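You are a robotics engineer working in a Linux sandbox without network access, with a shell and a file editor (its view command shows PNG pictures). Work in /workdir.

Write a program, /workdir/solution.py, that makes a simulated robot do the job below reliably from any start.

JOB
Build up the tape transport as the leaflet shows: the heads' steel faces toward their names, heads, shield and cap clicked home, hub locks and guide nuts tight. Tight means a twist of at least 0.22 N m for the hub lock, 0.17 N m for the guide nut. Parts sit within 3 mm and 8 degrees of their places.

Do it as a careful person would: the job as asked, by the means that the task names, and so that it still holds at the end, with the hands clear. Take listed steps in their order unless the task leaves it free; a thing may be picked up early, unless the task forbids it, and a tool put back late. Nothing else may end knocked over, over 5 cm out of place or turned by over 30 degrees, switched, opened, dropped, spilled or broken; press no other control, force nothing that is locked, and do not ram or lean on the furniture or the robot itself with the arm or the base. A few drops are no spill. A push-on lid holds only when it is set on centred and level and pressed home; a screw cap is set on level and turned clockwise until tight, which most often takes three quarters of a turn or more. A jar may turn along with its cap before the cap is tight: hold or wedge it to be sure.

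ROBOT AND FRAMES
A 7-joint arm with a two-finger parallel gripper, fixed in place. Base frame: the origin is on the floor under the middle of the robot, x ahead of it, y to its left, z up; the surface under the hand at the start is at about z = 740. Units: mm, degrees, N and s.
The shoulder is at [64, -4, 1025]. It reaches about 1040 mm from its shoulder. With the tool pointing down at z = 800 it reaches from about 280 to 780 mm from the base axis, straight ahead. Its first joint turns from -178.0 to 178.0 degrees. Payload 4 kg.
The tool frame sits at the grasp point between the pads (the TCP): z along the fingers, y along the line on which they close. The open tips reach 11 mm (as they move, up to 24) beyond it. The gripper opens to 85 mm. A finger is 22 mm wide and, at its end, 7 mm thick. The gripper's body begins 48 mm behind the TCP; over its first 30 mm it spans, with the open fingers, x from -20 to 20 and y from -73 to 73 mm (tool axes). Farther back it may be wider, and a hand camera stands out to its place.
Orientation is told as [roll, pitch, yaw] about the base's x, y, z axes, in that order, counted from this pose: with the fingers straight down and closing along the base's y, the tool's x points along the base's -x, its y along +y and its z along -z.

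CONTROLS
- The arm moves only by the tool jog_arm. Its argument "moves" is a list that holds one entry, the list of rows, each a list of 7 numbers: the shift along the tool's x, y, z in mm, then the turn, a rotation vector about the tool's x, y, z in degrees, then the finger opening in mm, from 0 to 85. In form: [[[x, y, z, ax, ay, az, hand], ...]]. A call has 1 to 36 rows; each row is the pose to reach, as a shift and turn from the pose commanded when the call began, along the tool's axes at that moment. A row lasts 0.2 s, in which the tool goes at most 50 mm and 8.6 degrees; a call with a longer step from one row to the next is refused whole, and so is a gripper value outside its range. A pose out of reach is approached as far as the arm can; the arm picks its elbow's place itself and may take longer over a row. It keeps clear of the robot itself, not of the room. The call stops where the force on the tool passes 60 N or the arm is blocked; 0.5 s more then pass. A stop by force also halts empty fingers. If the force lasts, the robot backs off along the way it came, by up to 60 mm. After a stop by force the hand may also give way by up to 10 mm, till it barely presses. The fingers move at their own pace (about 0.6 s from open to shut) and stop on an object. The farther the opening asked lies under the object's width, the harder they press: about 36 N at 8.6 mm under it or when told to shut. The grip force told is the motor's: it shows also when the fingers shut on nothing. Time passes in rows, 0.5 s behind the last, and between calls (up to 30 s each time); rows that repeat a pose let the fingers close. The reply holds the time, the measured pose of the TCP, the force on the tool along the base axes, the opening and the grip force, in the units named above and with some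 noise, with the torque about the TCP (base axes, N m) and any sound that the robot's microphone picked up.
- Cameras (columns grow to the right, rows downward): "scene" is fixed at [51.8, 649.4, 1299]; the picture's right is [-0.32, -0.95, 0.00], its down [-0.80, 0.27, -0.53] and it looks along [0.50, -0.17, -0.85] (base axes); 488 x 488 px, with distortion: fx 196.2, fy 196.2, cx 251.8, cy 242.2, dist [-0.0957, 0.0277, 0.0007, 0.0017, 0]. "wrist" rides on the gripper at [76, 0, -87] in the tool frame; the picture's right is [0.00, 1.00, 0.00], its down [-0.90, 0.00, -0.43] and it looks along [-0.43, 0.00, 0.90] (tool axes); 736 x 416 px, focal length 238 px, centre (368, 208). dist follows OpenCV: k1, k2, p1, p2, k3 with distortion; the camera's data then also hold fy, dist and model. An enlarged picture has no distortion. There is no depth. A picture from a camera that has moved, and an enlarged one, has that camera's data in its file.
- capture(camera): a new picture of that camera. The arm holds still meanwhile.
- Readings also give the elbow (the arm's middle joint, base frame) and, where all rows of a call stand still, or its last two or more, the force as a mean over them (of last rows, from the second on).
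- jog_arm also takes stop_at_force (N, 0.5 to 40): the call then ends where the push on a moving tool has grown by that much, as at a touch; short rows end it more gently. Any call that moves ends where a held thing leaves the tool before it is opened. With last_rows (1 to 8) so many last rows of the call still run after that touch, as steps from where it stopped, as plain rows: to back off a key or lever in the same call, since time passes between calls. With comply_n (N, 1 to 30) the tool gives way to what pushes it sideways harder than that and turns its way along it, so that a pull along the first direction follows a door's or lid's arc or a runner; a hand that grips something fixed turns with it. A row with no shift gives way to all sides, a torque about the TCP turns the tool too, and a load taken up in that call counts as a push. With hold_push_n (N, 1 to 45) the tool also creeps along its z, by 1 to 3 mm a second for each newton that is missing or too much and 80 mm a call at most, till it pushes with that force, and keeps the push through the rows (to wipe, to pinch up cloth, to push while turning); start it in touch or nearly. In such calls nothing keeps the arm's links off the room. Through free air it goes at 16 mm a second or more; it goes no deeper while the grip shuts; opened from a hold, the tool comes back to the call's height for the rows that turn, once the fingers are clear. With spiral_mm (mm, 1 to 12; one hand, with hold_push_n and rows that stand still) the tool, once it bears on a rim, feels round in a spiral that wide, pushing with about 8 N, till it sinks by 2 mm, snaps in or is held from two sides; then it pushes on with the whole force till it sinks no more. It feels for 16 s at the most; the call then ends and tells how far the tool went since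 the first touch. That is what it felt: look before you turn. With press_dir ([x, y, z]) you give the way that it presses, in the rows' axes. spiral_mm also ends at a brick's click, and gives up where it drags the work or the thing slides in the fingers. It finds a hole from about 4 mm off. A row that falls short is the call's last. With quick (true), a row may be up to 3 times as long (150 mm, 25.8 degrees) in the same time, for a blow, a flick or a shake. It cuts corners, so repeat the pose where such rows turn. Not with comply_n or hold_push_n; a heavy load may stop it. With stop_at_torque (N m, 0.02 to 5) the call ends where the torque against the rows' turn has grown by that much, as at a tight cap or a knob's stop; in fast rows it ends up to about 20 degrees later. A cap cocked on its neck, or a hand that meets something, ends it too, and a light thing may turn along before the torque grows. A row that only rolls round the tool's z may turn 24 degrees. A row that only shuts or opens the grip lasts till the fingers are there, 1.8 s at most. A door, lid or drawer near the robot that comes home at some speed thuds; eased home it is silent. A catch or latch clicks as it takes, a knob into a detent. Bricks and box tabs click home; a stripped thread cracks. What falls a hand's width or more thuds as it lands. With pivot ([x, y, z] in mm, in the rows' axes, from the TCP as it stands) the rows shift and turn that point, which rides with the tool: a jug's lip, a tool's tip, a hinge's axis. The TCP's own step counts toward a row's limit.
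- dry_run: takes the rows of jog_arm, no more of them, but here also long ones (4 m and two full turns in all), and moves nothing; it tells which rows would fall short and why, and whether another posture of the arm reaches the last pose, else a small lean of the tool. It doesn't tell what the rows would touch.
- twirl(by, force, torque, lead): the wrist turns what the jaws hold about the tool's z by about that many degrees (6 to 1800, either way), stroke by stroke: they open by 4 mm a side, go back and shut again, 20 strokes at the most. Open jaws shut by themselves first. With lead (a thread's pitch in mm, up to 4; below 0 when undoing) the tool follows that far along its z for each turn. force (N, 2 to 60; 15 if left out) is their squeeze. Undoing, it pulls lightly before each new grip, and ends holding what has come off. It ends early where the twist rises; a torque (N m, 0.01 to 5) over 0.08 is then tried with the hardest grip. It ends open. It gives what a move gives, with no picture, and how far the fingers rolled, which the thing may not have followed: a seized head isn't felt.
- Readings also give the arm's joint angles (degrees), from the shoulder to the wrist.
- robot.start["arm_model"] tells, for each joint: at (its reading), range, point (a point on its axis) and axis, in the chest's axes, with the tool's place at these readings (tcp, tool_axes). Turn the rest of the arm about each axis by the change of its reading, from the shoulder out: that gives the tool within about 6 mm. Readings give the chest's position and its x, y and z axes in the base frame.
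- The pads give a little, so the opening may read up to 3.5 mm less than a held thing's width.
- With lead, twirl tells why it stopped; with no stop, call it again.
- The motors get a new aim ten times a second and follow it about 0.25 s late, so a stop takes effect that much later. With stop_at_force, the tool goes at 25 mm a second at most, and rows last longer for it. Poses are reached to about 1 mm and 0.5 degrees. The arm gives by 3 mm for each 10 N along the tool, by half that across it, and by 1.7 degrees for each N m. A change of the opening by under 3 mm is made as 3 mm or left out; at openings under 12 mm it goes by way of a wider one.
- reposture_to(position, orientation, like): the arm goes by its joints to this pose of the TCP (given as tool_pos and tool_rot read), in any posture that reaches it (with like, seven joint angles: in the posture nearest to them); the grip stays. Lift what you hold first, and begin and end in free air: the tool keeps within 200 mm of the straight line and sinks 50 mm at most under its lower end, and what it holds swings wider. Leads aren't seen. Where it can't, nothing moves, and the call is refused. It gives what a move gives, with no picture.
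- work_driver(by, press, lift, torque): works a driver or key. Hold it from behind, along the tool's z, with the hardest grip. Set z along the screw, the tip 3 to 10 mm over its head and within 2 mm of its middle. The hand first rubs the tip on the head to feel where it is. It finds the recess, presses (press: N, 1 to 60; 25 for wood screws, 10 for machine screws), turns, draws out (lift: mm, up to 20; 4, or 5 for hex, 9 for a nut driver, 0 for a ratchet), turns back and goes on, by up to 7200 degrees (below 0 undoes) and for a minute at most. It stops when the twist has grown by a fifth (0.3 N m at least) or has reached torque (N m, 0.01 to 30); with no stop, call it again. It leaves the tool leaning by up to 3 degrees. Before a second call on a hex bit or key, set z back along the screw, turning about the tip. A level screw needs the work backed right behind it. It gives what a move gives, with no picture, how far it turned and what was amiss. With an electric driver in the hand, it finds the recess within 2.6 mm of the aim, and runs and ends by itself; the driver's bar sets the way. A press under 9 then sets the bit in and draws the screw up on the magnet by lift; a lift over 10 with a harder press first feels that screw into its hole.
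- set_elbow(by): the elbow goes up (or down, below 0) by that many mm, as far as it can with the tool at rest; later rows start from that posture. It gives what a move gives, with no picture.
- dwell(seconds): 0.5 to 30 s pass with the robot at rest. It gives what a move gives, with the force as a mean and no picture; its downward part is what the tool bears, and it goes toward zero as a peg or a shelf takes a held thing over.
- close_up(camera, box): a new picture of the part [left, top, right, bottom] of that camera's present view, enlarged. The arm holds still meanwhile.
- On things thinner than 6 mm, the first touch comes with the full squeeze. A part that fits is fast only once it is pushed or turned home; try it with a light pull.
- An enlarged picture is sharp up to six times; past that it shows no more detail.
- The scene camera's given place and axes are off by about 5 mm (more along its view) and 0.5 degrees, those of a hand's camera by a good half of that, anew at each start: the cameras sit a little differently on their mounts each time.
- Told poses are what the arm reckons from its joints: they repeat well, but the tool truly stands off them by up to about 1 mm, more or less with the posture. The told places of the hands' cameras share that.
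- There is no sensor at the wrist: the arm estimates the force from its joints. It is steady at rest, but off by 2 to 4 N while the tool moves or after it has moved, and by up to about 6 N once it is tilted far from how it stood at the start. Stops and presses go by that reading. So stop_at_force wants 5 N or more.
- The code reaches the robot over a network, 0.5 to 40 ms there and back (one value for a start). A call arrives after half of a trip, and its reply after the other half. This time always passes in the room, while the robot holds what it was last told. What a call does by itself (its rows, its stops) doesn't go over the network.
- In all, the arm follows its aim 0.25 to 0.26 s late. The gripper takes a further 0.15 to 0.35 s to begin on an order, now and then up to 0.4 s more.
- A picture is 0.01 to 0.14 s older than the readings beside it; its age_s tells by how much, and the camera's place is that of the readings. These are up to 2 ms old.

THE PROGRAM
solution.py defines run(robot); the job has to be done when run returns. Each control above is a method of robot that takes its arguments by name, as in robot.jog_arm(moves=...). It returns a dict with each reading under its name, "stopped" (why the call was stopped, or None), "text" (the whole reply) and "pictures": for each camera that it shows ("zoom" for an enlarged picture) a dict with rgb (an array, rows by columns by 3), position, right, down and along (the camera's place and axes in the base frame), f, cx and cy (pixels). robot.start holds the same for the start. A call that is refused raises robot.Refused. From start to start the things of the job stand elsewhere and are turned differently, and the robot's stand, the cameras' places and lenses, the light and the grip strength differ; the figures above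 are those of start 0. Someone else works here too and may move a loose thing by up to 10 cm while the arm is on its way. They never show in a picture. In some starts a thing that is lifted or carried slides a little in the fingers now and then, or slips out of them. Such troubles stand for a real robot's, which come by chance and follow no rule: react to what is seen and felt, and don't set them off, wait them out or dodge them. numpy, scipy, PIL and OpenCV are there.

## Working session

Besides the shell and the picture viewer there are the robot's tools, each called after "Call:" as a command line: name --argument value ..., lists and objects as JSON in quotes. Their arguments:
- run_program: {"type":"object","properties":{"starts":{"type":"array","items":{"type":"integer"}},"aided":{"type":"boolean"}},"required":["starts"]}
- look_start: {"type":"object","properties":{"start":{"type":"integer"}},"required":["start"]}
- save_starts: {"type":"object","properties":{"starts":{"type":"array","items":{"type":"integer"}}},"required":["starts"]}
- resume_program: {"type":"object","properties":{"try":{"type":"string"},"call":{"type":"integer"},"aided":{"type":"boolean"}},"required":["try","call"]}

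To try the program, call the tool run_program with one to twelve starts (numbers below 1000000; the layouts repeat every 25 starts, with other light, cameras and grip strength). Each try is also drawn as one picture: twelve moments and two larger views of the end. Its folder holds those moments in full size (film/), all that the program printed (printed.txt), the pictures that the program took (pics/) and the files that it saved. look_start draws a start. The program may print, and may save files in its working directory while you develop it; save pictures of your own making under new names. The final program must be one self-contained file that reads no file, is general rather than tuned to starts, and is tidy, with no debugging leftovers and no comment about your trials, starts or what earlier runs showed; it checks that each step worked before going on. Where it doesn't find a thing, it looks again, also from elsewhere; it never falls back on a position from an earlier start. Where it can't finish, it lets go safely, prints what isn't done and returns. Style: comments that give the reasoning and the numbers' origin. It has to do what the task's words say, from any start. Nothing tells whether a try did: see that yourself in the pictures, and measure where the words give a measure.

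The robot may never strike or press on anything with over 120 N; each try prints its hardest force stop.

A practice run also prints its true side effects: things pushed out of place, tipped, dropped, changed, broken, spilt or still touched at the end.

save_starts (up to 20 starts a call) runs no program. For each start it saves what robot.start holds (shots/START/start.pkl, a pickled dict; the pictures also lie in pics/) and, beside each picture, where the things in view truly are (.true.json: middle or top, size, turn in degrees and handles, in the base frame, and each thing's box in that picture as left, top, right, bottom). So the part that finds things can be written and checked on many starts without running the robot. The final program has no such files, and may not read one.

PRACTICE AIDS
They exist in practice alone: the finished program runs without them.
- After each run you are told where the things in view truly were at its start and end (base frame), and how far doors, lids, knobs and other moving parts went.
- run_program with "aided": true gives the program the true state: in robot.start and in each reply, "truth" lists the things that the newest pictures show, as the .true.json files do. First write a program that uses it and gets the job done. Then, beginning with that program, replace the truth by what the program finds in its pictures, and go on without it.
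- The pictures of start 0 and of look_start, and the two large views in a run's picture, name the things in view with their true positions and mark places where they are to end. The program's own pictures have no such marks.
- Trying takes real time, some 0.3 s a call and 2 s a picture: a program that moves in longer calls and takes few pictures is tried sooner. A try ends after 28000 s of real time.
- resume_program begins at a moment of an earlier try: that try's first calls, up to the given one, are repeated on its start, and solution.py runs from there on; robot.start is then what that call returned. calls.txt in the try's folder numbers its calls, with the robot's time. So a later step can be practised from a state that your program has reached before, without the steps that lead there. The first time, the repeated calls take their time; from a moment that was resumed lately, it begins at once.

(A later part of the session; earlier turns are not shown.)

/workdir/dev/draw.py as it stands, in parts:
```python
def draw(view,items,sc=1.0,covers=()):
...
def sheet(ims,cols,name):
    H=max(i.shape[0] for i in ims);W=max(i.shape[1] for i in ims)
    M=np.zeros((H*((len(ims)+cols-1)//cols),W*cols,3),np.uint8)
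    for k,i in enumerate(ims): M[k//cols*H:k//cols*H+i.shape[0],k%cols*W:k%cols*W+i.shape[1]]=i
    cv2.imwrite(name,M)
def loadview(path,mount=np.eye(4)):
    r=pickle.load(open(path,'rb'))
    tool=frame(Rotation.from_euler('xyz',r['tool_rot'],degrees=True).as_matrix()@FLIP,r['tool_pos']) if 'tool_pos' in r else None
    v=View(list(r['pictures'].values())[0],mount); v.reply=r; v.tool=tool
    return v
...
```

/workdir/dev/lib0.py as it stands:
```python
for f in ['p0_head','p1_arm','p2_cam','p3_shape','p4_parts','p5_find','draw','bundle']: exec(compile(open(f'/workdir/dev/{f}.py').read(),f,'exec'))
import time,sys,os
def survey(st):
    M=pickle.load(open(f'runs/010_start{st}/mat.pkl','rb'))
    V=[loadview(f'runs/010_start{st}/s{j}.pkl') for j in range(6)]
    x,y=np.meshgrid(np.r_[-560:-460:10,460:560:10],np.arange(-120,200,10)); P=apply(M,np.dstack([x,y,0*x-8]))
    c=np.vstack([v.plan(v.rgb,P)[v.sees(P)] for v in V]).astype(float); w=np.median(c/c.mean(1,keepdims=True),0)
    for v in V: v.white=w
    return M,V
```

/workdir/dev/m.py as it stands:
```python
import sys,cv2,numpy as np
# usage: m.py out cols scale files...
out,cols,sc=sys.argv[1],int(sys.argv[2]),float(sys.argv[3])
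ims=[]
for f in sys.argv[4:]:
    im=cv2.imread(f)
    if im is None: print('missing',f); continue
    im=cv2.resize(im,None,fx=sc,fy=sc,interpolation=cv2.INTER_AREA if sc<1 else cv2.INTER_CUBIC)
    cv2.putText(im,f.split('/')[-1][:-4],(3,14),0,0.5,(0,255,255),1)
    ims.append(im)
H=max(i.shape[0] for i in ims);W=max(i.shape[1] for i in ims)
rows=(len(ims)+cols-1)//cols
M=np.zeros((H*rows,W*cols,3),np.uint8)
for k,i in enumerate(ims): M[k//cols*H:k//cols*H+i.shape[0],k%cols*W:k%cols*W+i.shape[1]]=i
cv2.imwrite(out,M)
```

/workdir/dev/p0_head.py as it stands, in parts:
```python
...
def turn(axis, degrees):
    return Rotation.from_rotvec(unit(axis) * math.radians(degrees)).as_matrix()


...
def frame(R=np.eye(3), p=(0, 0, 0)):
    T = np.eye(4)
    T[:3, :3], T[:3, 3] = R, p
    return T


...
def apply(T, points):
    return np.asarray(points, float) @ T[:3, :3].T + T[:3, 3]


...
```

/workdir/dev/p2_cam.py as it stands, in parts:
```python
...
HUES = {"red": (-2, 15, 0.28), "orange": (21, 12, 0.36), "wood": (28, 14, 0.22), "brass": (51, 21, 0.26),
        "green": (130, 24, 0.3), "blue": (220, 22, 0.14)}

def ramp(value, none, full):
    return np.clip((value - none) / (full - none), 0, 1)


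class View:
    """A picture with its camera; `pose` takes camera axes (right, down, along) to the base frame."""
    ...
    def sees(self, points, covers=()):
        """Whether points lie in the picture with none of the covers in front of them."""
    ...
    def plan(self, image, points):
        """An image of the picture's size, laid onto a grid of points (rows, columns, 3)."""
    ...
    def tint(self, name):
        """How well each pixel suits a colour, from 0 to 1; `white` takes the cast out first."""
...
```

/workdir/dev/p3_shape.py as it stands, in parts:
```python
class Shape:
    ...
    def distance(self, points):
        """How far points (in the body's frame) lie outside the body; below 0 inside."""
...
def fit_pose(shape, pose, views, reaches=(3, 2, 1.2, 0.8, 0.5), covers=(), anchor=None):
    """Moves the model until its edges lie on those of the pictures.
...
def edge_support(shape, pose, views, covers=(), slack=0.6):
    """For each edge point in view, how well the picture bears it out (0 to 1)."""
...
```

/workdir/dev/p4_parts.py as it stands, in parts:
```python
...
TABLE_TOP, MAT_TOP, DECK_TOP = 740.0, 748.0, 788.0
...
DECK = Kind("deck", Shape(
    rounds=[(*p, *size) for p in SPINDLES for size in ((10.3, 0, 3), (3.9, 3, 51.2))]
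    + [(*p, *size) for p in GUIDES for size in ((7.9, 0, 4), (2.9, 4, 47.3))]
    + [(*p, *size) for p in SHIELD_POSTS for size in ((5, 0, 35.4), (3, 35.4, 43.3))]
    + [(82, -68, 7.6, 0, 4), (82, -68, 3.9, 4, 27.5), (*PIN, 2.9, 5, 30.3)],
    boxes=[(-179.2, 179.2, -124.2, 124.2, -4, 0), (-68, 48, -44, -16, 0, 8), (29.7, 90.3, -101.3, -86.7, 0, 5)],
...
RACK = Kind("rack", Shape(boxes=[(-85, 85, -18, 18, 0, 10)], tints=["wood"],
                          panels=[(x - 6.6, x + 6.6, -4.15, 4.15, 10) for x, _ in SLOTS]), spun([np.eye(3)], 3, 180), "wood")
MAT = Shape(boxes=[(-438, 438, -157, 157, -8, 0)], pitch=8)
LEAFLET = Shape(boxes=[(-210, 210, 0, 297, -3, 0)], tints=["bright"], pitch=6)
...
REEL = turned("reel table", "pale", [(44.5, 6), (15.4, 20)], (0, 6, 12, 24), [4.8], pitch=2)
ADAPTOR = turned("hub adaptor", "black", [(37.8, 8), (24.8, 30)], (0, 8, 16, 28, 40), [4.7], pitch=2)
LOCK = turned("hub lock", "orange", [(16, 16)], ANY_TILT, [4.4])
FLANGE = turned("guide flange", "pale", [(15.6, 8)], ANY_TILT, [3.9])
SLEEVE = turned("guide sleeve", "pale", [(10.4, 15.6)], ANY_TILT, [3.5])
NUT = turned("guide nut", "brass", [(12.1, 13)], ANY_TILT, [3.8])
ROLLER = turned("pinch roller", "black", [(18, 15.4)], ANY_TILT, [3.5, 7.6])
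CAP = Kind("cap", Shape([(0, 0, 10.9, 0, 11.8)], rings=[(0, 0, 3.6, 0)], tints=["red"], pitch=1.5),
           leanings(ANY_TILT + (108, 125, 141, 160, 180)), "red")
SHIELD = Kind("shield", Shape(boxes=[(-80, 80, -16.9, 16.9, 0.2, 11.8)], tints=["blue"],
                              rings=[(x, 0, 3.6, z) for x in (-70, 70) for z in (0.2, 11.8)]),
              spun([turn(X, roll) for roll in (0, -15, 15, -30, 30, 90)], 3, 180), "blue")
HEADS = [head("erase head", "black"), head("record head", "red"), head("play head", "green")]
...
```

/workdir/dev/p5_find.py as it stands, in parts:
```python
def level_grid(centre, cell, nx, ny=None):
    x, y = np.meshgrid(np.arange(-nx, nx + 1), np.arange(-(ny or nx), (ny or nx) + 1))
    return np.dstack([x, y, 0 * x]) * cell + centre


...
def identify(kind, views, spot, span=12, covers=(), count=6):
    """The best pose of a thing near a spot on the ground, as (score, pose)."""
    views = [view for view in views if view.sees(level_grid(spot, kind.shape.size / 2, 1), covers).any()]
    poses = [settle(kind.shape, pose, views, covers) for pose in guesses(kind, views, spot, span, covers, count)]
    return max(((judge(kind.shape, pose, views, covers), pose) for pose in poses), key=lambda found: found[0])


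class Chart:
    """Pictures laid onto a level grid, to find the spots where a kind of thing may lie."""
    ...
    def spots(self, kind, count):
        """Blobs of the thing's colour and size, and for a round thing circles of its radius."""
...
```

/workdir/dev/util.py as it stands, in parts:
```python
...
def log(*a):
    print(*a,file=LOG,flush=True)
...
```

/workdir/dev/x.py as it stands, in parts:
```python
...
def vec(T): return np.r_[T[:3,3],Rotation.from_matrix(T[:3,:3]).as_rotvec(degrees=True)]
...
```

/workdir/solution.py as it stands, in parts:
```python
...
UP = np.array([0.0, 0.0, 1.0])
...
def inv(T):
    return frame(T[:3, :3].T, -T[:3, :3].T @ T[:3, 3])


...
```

View /workdir/view/a.png

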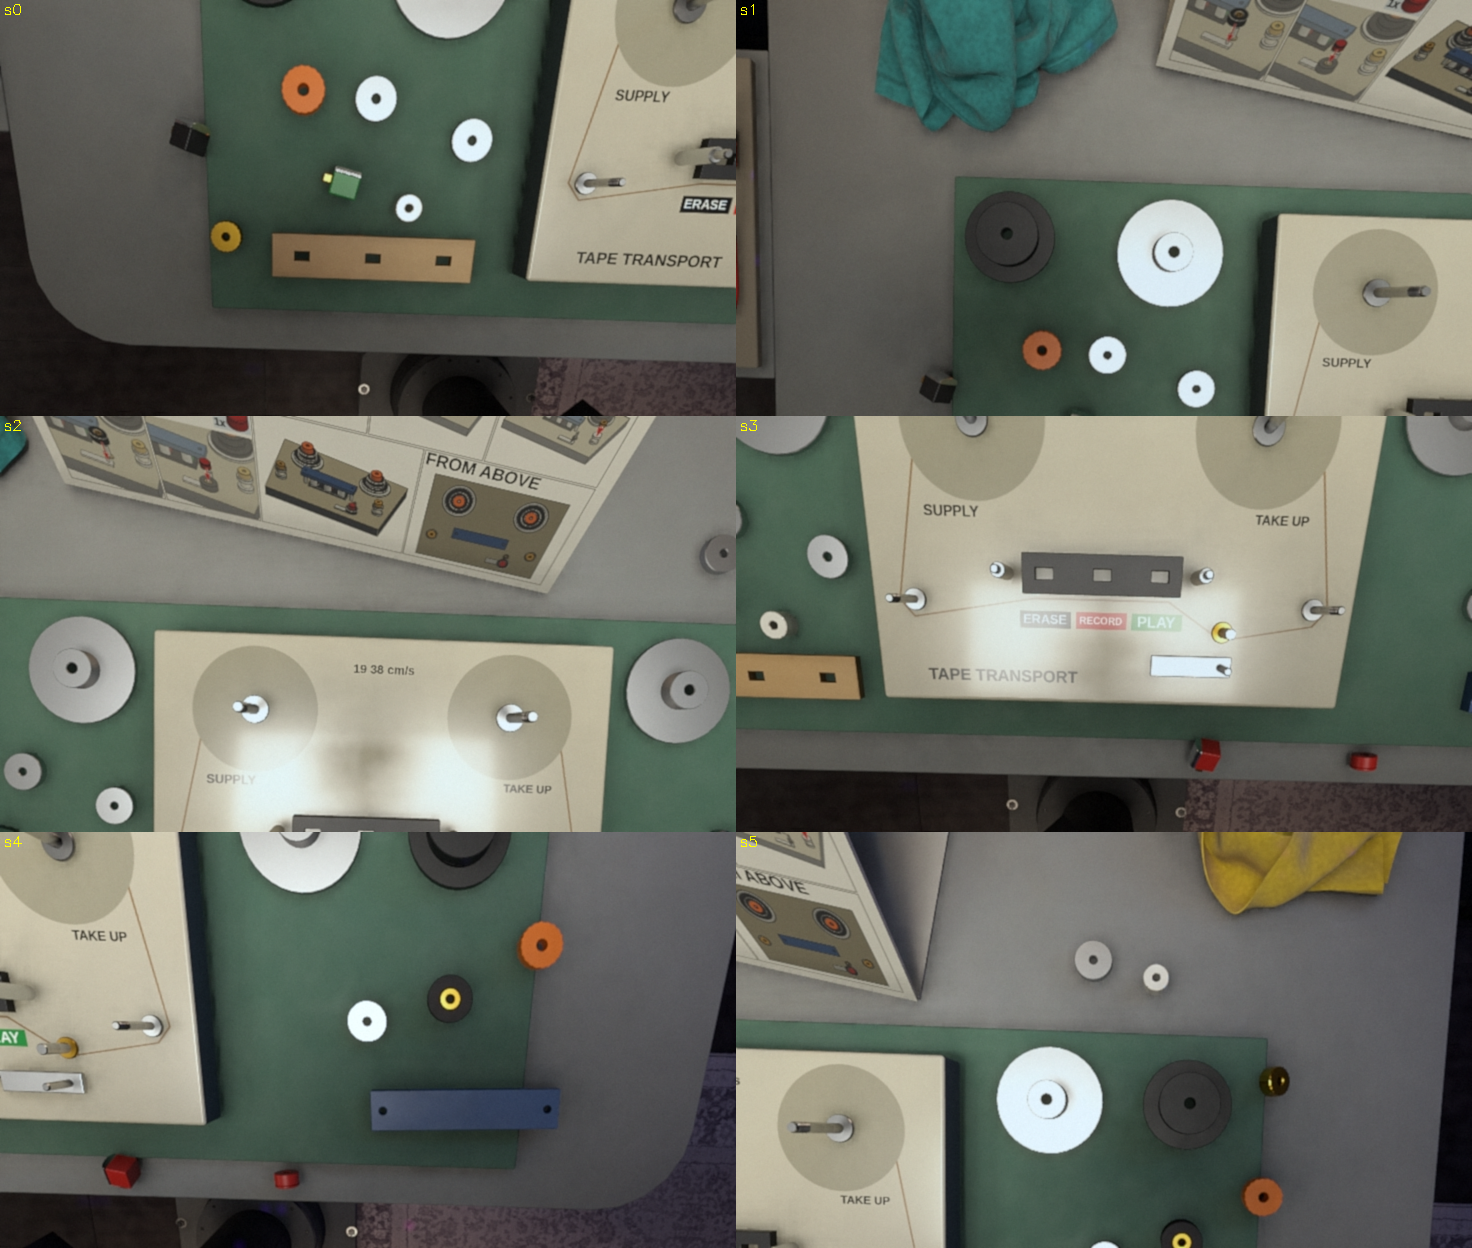

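```bash
cd /workdir; cat > dev/t.py <<'E'
exec(open('dev/lib0.py').read())
import json
out={}
for st in (0,1,2,4,5,6,7,8,10,11,12,14):
    M,V=survey(st); t=time.time()
    s,D=identify(DECK,V,apply(M,[10,-10,0]),110,count=3)
    tr=json.load(open(f'shots/{st}/pics/000_scene.true.json'))['things'][0]
    # stand-in calibration: shift all views so that the deck lies where it truly is
    c=np.array([*tr['centre'][:2],788.3])-D[:3,3]
    for v in V: v.pose=frame(p=c)@v.pose
    D=frame(p=c)@D
    cov=[(DECK.shape,D)]
    # green outline straight from the pictures
    x,y=np.meshgrid(np.arange(-520,521,2.),np.arange(-230,231,2.)); P=apply(M,np.dstack([x,y,0*x]))
    seen=[v.sees(P,cov) for v in V]
    g=sum(v.plan(v.tint('green'),P)*s for v,s in zip(V,seen))/np.maximum(sum(seen),1)
    n,lab,stats,_=cv2.connectedComponentsWithStats(cv2.morphologyEx((g>0.3).astype(np.uint8),cv2.MORPH_OPEN,np.ones((5,5))))
    pts=np.argwhere(np.isin(lab,[i for i in range(1,n) if stats[i,4]>3000]))[:,::-1].astype(np.float32)
    (cx,cy),(w,h),a=cv2.minAreaRect(pts)
    print(st,c,round(cx*2-520),round(cy*2-230),round(w*2),round(h*2),round(a,1))
    out[st]=(D,c)
pickle.dump(out,open('dev/decks.pkl','wb'))
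E
python dev/t.py
```

```text
0 [ 2.37 -1.62 -4.24] -520 -230 0 0 0.0
1 [-0.07  3.06  3.53] -520 -230 0 0 0.0
2 [-1.8   3.88  2.56] -520 -230 0 0 0.0
4 [2.57 1.88 4.18] -520 -230 0 0 0.0
5 [-1.61  4.78  0.74] -520 -230 0 0 0.0
6 [ 3.32 -0.57  0.09] -520 -230 0 0 0.0
7 [-2.85 -4.62 -5.53] -520 -230 0 0 0.0
8 [ 1.85 -1.89 -0.85] -520 -230 0 0 0.0
10 [-1.11  0.06  2.75] -520 -230 0 0 0.0
11 [ 2.64  1.61 -1.06] -520 -230 0 0 0.0
12 [-1.03  0.51  0.69] -520 -230 0 0 0.0
14 [1.21 2.15 5.79] -520 -230 0 0 0.0
```

```bash
cd /workdir; sed -i 's/"green": (130, 24, 0.3), "blue": (220, 22, 0.14)}/"green": (130, 24, 0.3), "mat": (145, 40, 0.08), "blue": (220, 22, 0.14)}/' dev/p2_cam.py
cat >> dev/lib0.py <<'E'
DECKS=pickle.load(open('/workdir/dev/decks.pkl','rb'))
def survey2(st):
    M,V=survey(st); D,c=DECKS[st]
    for v in V: v.pose=frame(p=c)@v.pose
    return M,V,D
E
cat > dev/t.py <<'E'
exec(open('dev/lib0.py').read())
ims=[]
for st in (0,1,2,4,5,6,7,8,10,11,12,14):
    M,V,D=survey2(st)
    cov=[(DECK.shape,D)]
    x,y=np.meshgrid(np.arange(-620,621,2.),np.arange(-230,431,2.)); P=apply(M,np.dstack([x,y,0*x]))
    seen=[v.sees(P,cov) for v in V]
    g=sum(v.plan(v.tint('mat'),P)*s for v,s in zip(V,seen))/np.maximum(sum(seen),1)
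    im=sum(v.plan(v.rgb,P)*s[...,None].astype(float) for v,s in zip(V,seen))/np.maximum(sum(seen),1)[...,None]
    ims.append(im[::-1,:,::-1].astype(np.uint8))
    g[y>200]=0
    n,lab,stats,_=cv2.connectedComponentsWithStats(cv2.morphologyEx((g>0.5).astype(np.uint8),cv2.MORPH_OPEN,np.ones((5,5))))
    pts=np.argwhere(np.isin(lab,[i for i in range(1,n) if stats[i,4]>3000]))[:,::-1].astype(np.float32)
    (cx,cy),(w,h),a=cv2.minAreaRect(pts)
    print(st,round(cx*2-620),round(cy*2-230),round(w*2),round(h*2),round(a,1))
sheet(ims,3,'view/a.png')
E
python dev/t.py
```

```text
0 12 0 319 878 88.5
1 -21 -3 318 874 90.0
2 8 1 876 318 0.0
4 -7 -13 318 874 90.0
5 9 -1 318 878 90.0
6 4 0 877 318 0.2
7 -3 -8 317 877 88.5
8 -12 -1 876 314 0.0
10 -7 8 886 316 0.0
11 -16 -10 884 316 -0.0
12 -17 6 319 879 89.8
14 -10 -9 318 876 90.0
```

View /workdir/view/a.png

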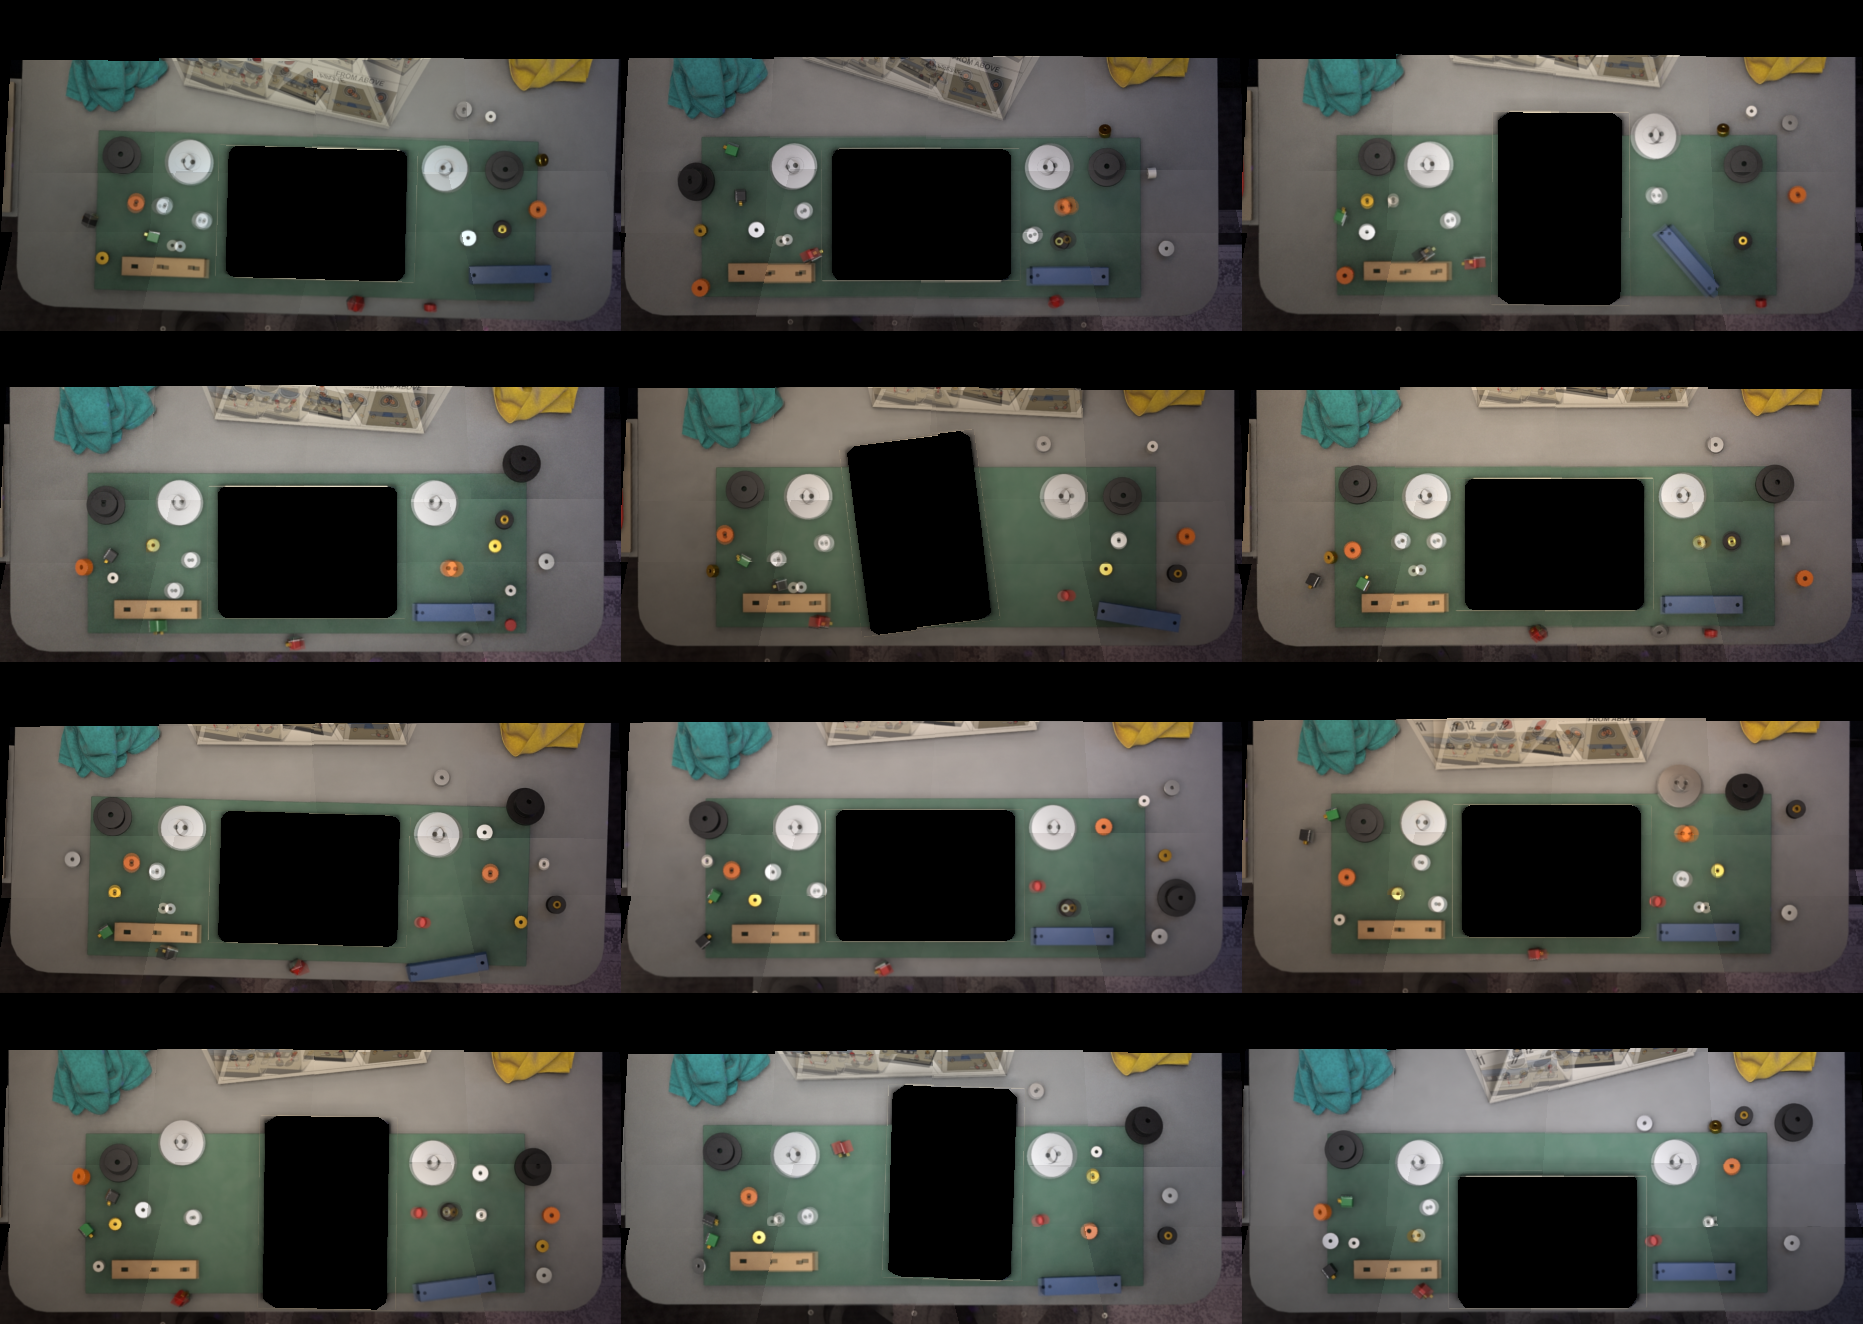

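```bash
cd /workdir; python dev/m.py view/a.png 2 0.8 runs/010_start{0,7,12,14}/wide.png
```

```text
(no output)
```

View /workdir/view/a.png

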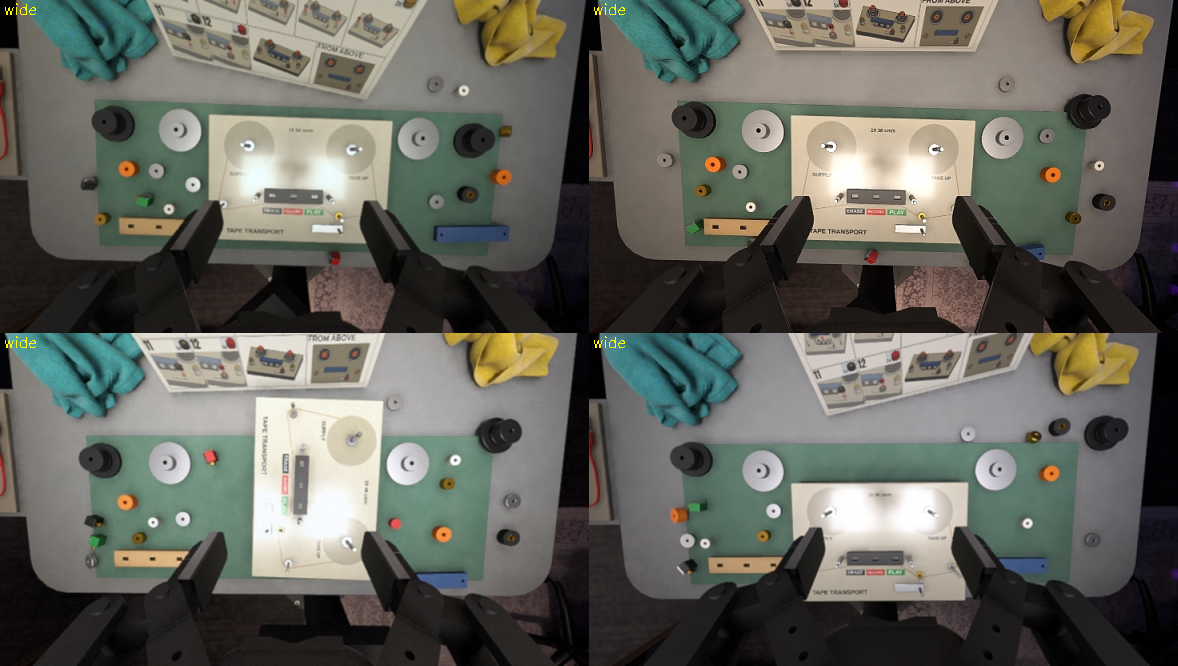

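```bash
cd /workdir; sed -i 's/^MAT = Shape.*/MAT = Shape(boxes=[(-439.5, 439.5, -159.5, 159.5, -8, 0)], pitch=8)/' dev/p4_parts.py
cat >> dev/p5_find.py <<'E'
def find_mat(view):
    """The mat's pose from the scene picture: a green oblong with no green around its two ends."""
    cell = 8.0
    x, y, _ = np.abs(np.moveaxis(level_grid(0, cell, 61, 26), -1, 0))
    inner = (x < MAT.boxes[0, 1]) & (y < MAT.boxes[0, 3])
    wings, border = inner & (x > 190), ~inner & (x > 190)        # the deck hides the middle
    kernel = (wings / wings.sum() - border / border.sum()).astype(np.float32)
    found = []
    for yaw in np.arange(-180, 0, 1.5):
        plane = frame(turn(UP, yaw + 90), (0, 0, MAT_TOP))
        grid = apply(plane, level_grid(550 * Y, cell, 112, 68))
        image, seen = view.plan(view.rgb, grid), view.sees(grid)
        if seen.any():
            light = np.log(image.astype(np.float32) + 20)
            green = np.minimum(light[..., 1] - light[..., 0], light[..., 1] - light[..., 2])
            green = ramp(green - np.median(green[seen & (image.max(2) > 60)]), 0, 0.15) * seen
            score = cv2.filter2D(green, -1, kernel, borderType=cv2.BORDER_CONSTANT)
            found.append((score.max(), frame(plane[:3, :3], grid.reshape(-1, 3)[score.argmax()])))
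    return max(found, key=lambda item: item[0])[1]


def find_leaflet(views, mat, covers):
    """The leaflet stands behind the mat; its foot is a bright edge as long as the sheet is wide."""
    cell, found = 2.0, []
    for yaw in np.arange(-30, 30.5, 1.0):
        plane = mat @ frame(turn(UP, yaw), (0, 280, TABLE_TOP - MAT_TOP))
        grid = apply(plane, level_grid(0, cell, 200, 65))
        behind = apply(inv(mat), grid)[..., 1] > MAT.boxes[0, 3] + 10
        total = weight = 0
        for view in views:
            light = np.log(view.plan(view.rgb, grid).mean(2) + 20)
            seen = view.sees(grid, covers) & behind
            total += np.clip(np.roll(light, -2, 0) - np.roll(light, 2, 0), 0, 0.12) * seen
            weight += seen
        score = cv2.blur(total / np.maximum(weight, 1), (round(2 * LEAFLET.boxes[0, 1] / cell), 1))[2:-2]
        found.append((score.max(), frame(plane[:3, :3], grid[2:-2].reshape(-1, 3)[score.argmax()])))
    return max(found, key=lambda item: item[0])[1] @ frame(turn(X, LEAFLET_SLOPE))


E
sed -i 's/^LEAFLET = Shape.*/LEAFLET, LEAFLET_SLOPE = Shape(boxes=[(-210, 210, 0, 297, -3, 0)], pitch=12), 62/' dev/p4_parts.py
cat > dev/t.py <<'E'
exec(open('dev/lib0.py').read())
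ims=[];out={}
for st in (0,1,2,4,5,6,7,8,10,11,12,14):
    M,V,D=survey2(st); t=time.time()
    S=pickle.load(open(f'shots/{st}/start.pkl','rb'))
    M1=find_mat(View(S['pictures']['scene'])); t1=time.time()-t
    cov=[(DECK.shape,D)]
    M2=fit_pose(MAT,M,V,(24,16,10,6,4,2,1.5),cov,(M,M,(30,30,.01,1e-5,1e-5,.1)))
    W=loadview(f'runs/010_start{st}/wide.pkl'); W.pose=frame(p=DECKS[st][1])@W.pose
    t=time.time(); L=find_leaflet([W],M2,cov)
    print(st,vec(inv(M)@M1)[[0,1,5]],vec(inv(M)@M2)[[0,1,5]],round(edge_support(MAT,M2,V,cov,1.5).mean(),2),vec(inv(M2)@L@frame(turn(X,-62))),round(t1,1),round(time.time()-t,1))
    ims.append(draw(W,[(MAT,M2),(LEAFLET,L)],covers=cov)[:330,40:700]); out[st]=(M2,L)
pickle.dump(out,open('dev/mats.pkl','wb'))
sheet(ims,3,'view/a.png')
E
python dev/t.py
```

```text
0 [ 4. -2.  0.] [12.38 -1.14 -1.59] 0.51 [-73.02 218.81  -8.     0.    -0.   -11.  ] 0.9 1.4
1 [-4. -2.  0.] [-20.52  -3.62  -0.06] 0.47 [-39.03 259.98  -8.     0.     0.   -16.  ] 0.8 1.4
2 [-4. -2.  0.] [ 8.23 -0.43 -0.14] 0.4 [ -7.45 284.95  -8.    -0.    -0.    -7.  ] 0.7 1.5
4 [-4.  6.  0.] [ -6.81 -13.6   -0.17] 0.56 [ 20.41 256.52  -8.    -0.     0.    -4.  ] 0.8 1.4
5 [-2.02  0.75  1.5 ] [10.25 -0.59  0.  ] 0.57 [ 79.81 273.21  -8.    -0.     0.    -2.  ] 0.8 1.7
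6 [4. 6. 0.] [ 4.66 -0.31  0.17] 0.56 [ 56. 284.  -8.  -0.  -0.   0.] 0.9 1.5
7 [-4. -2.  0.] [-3.26 -7.58 -1.46] 0.71 [-23.93 275.58  -8.     0.    -0.     1.  ] 0.8 1.5
8 [-4. -2.  0.] [-11.32  -0.95   0.03] 0.72 [ 11.61 285.03  -8.     0.     0.     5.  ] 0.9 1.4
10 [ 4. -2.  0.] [-1.62  7.64 -0.2 ] 0.52 [-23.82 217.13  -8.     0.    -0.     2.  ] 0.8 1.5
11 [-2.41  6.65  1.5 ] [-10.48  -9.33   0.01] 0.54 [ 32.03 281.36  -8.    -0.    -0.     6.  ] 0.9 1.4
12 [-0.68  2.9   1.5 ] [-15.47   5.4   -0.12] 0.42 [-49.34 260.27  -8.    -0.     0.     2.  ] 0.9 2.2
14 [-555.77 -536.05  162.  ] [-9.93 -8.44  0.09] 0.54 [ 88.6  269.66  -8.     0.     0.    13.  ] 1.0 1.0
```

View /workdir/view/a.png

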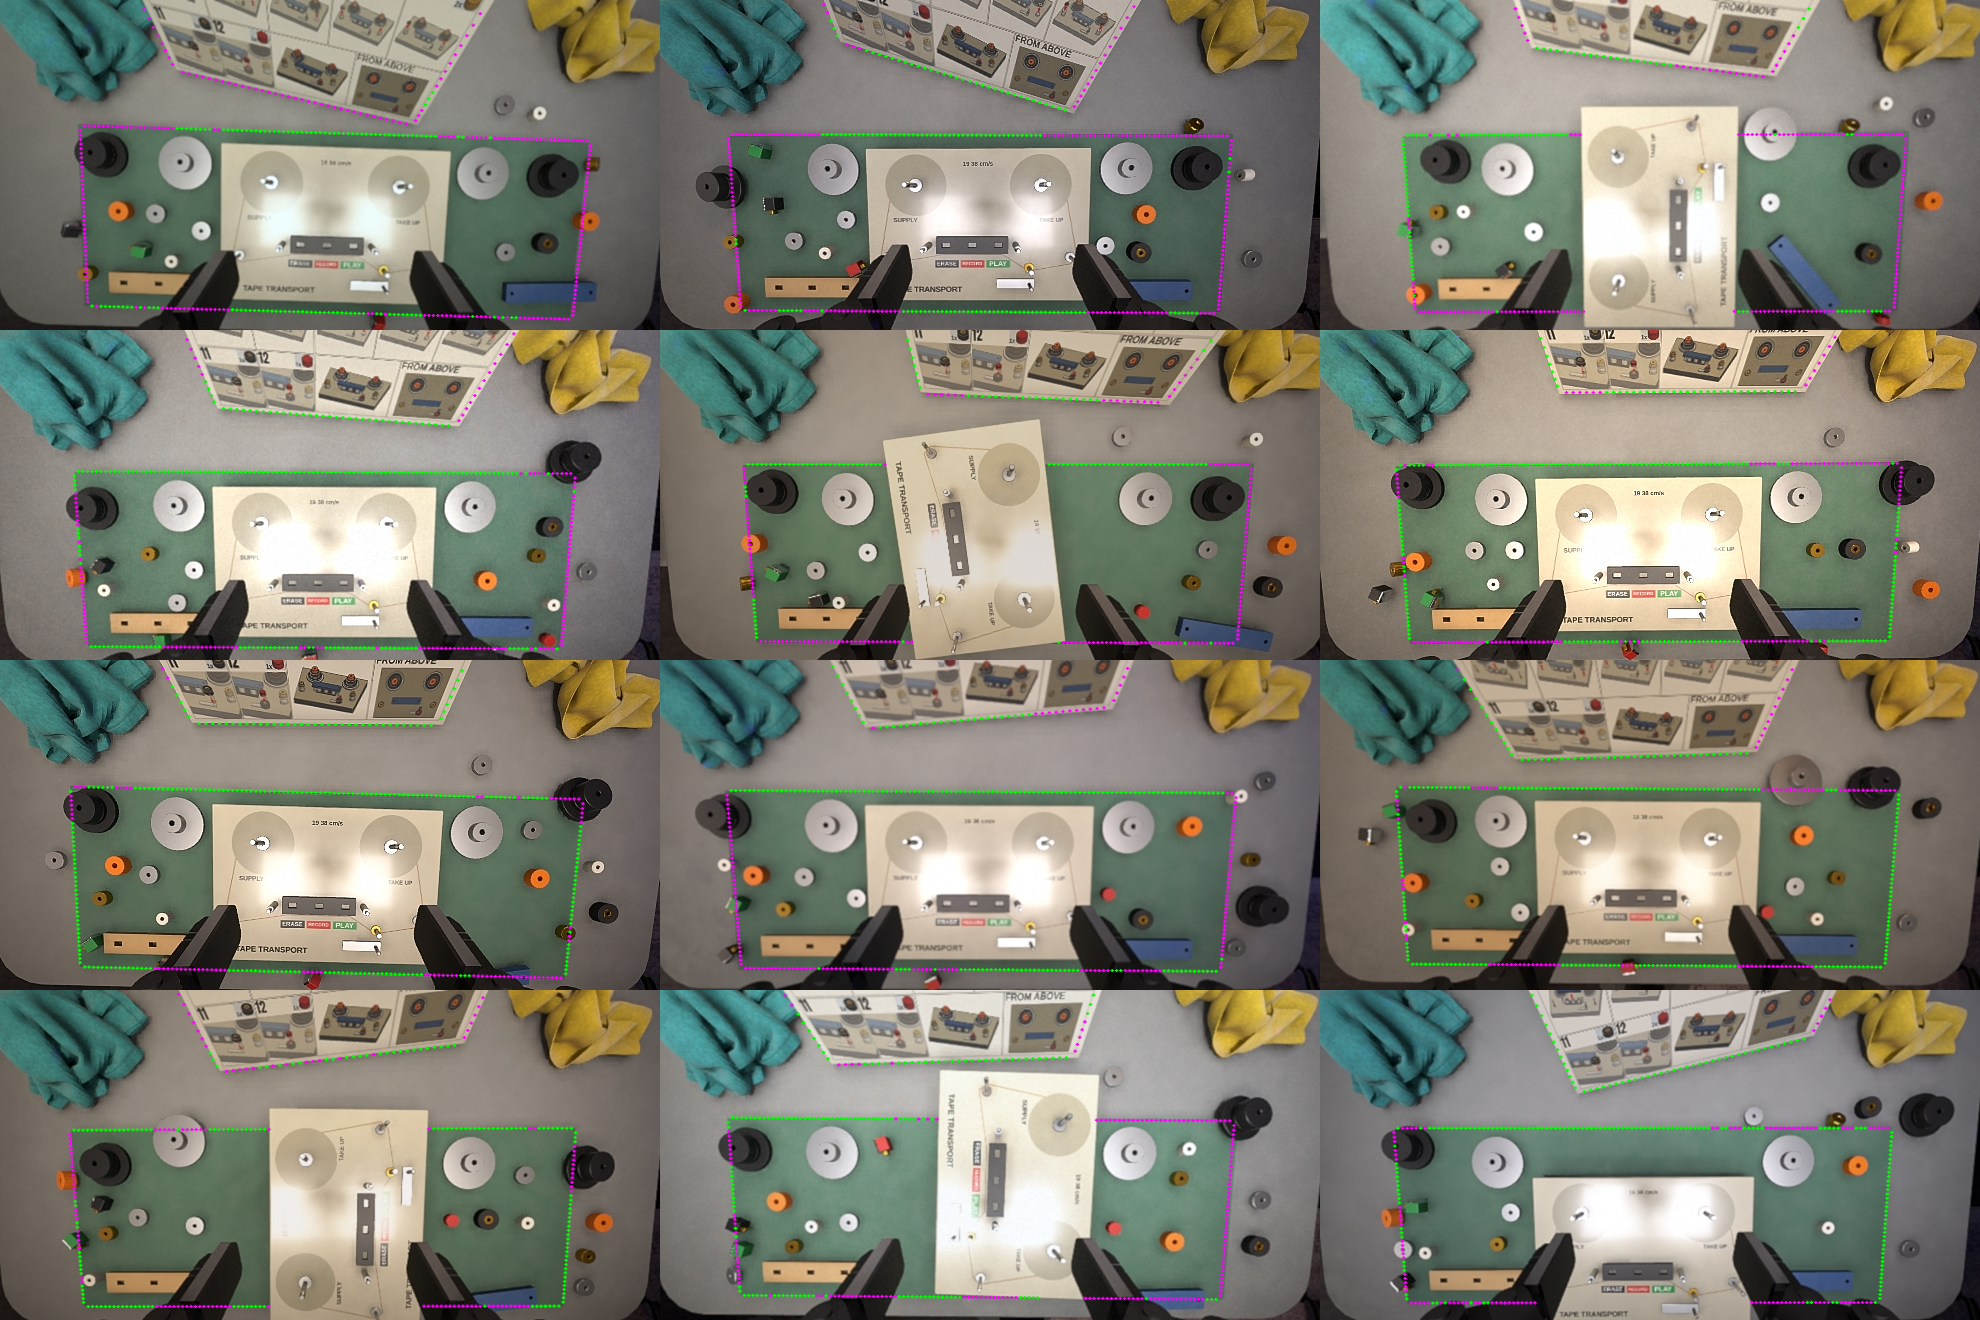

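```bash
cd /workdir; sed -i 's/plane = frame(turn(UP, yaw + 90), (0, 0, MAT_TOP))/plane = frame(turn(UP, yaw), (0, 0, MAT_TOP))/' dev/p5_find.py
cat >> dev/lib0.py <<'E'
MATS=pickle.load(open('/workdir/dev/mats.pkl','rb'))
E
cat > dev/t.py <<'E'
exec(open('dev/lib0.py').read())
import json
ims=[]
STOCK=[(RACK,1),(REEL,2),(ADAPTOR,2),(SHIELD,1),(ROLLER,1),(LOCK,2),(FLANGE,4),(NUT,2),(SLEEVE,2),(HEADS[1],1),(CAP,1),(HEADS[2],1),(HEADS[0],1)]
for st in map(int,sys.argv[1:]):
    M,V,D=survey2(st); M,L=MATS[st]; t=time.time()
    tr=json.load(open(f'shots/{st}/pics/000_scene.true.json'))['things']
    cov=[(DECK.shape,D),(LEAFLET,L)]
    local=level_grid(np.array([10,45,4.]),2.0,290,130); grid=apply(M,local)
    ch=Chart(V,grid,np.ones(grid.shape[:2],bool),cov)
    print('start',st,round(time.time()-t,1)); things=[]
    for kind,n in STOCK:
        t=time.time(); res=[]
        for p in ch.spots(kind,n+5):
            if any(k.shape.distance(apply(inv(T),p))<2 for k,T in things): continue
            l=apply(inv(M),p); on=abs(l[0])<440 and abs(l[1])<160
            s,T=identify(kind,V,np.array([*p[:2],748 if on else 740]),max(12,kind.shape.size*0.3),cov,count=3)
            res.append((s,T))
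        res.sort(key=lambda r:-r[0]); txt=''
        for s,T in res:
            c=apply(T,kind.shape.middle); e=[np.linalg.norm(c-x['centre']) for x in tr if x['name']==kind.name]
            txt+=f' {s:.2f}'+(f'({min(e):.0f})' if e else '')
        print('  ',kind.name,txt,'|',round(time.time()-t,1))
        things+=[(kind,T) for s,T in res[:n]]
    pickle.dump([(k.name,T) for k,T in things],open(f'dev/things{st}.pkl','wb'))
E
python dev/t.py 0 12
```

```text
start 0 0.4
   rack  0.54 0.53 0.28 0.06 0.04 0.03 | 2.4
   reel table  0.49(3) 0.38(3) 0.07(88) 0.07(115) 0.07(118) 0.07(114) 0.06(157) | 1.8
   hub adaptor  0.61(8) 0.58(5) 0.13(328) 0.07(456) 0.06(356) 0.05(383) 0.05(325) | 1.4
   shield  0.80 0.74 0.43 | 0.7
   pinch roller  0.76(2) 0.36(559) 0.36(824) 0.30(771) 0.30(206) | 1.0
   hub lock  0.73(3) 0.54(7) | 0.5
   guide flange  0.89(8) 0.51(4) 0.48(7) 0.43(3) 0.32(60) 0.26(74) | 1.2
   guide nut  0.88(3) 0.72(2) 0.47(152) 0.45(184) 0.40(169) | 0.4
   guide sleeve  0.82(5) 0.44(5) 0.29(246) 0.25(58) | 0.5
   record head  0.51 0.41 0.33 0.32 0.25 0.24 | 7.5
   cap  0.49 0.45 0.32 0.32 0.20 | 0.9
   play head  | 0.1
   erase head  0.52 0.48 0.48 0.24 | 3.4
start 12 0.3
   rack  0.55 0.43 0.14 0.08 0.03 0.02 | 2.4
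   reel table  0.52(2) 0.43(3) 0.11(176) 0.08(132) 0.08(103) 0.07(126) 0.06(257) | 1.6
   hub adaptor  0.66(2) 0.63(8) 0.10(415) 0.09(389) 0.08(243) 0.07(416) 0.06(528) | 1.2
   shield  0.58 0.54 0.36 | 1.0
   pinch roller  0.87(5) 0.37(917) 0.34(618) 0.31(901) 0.25(623) | 0.8
   hub lock  0.83(5) 0.77(6) | 0.4
   guide flange  0.70(5) 0.53(2) 0.49(6) 0.46(4) 0.33(167) 0.21(58) | 1.0
   guide nut  0.84(5) 0.67(7) 0.53(241) 0.53(269) 0.50(223) 0.49(296) | 0.6
   guide sleeve  0.90(7) 0.53(4) 0.39(304) 0.34(297) 0.29(167) | 0.7
   record head  0.46 0.38 0.23 0.21 0.18 0.17 | 9.8
   cap  0.49 0.32 0.31 0.28 0.17 | 1.2
   play head  0.69 0.43 0.34 0.32 0.19 | 3.2
   erase head  0.57 0.32 0.30 0.26 0.21 | 4.3
```

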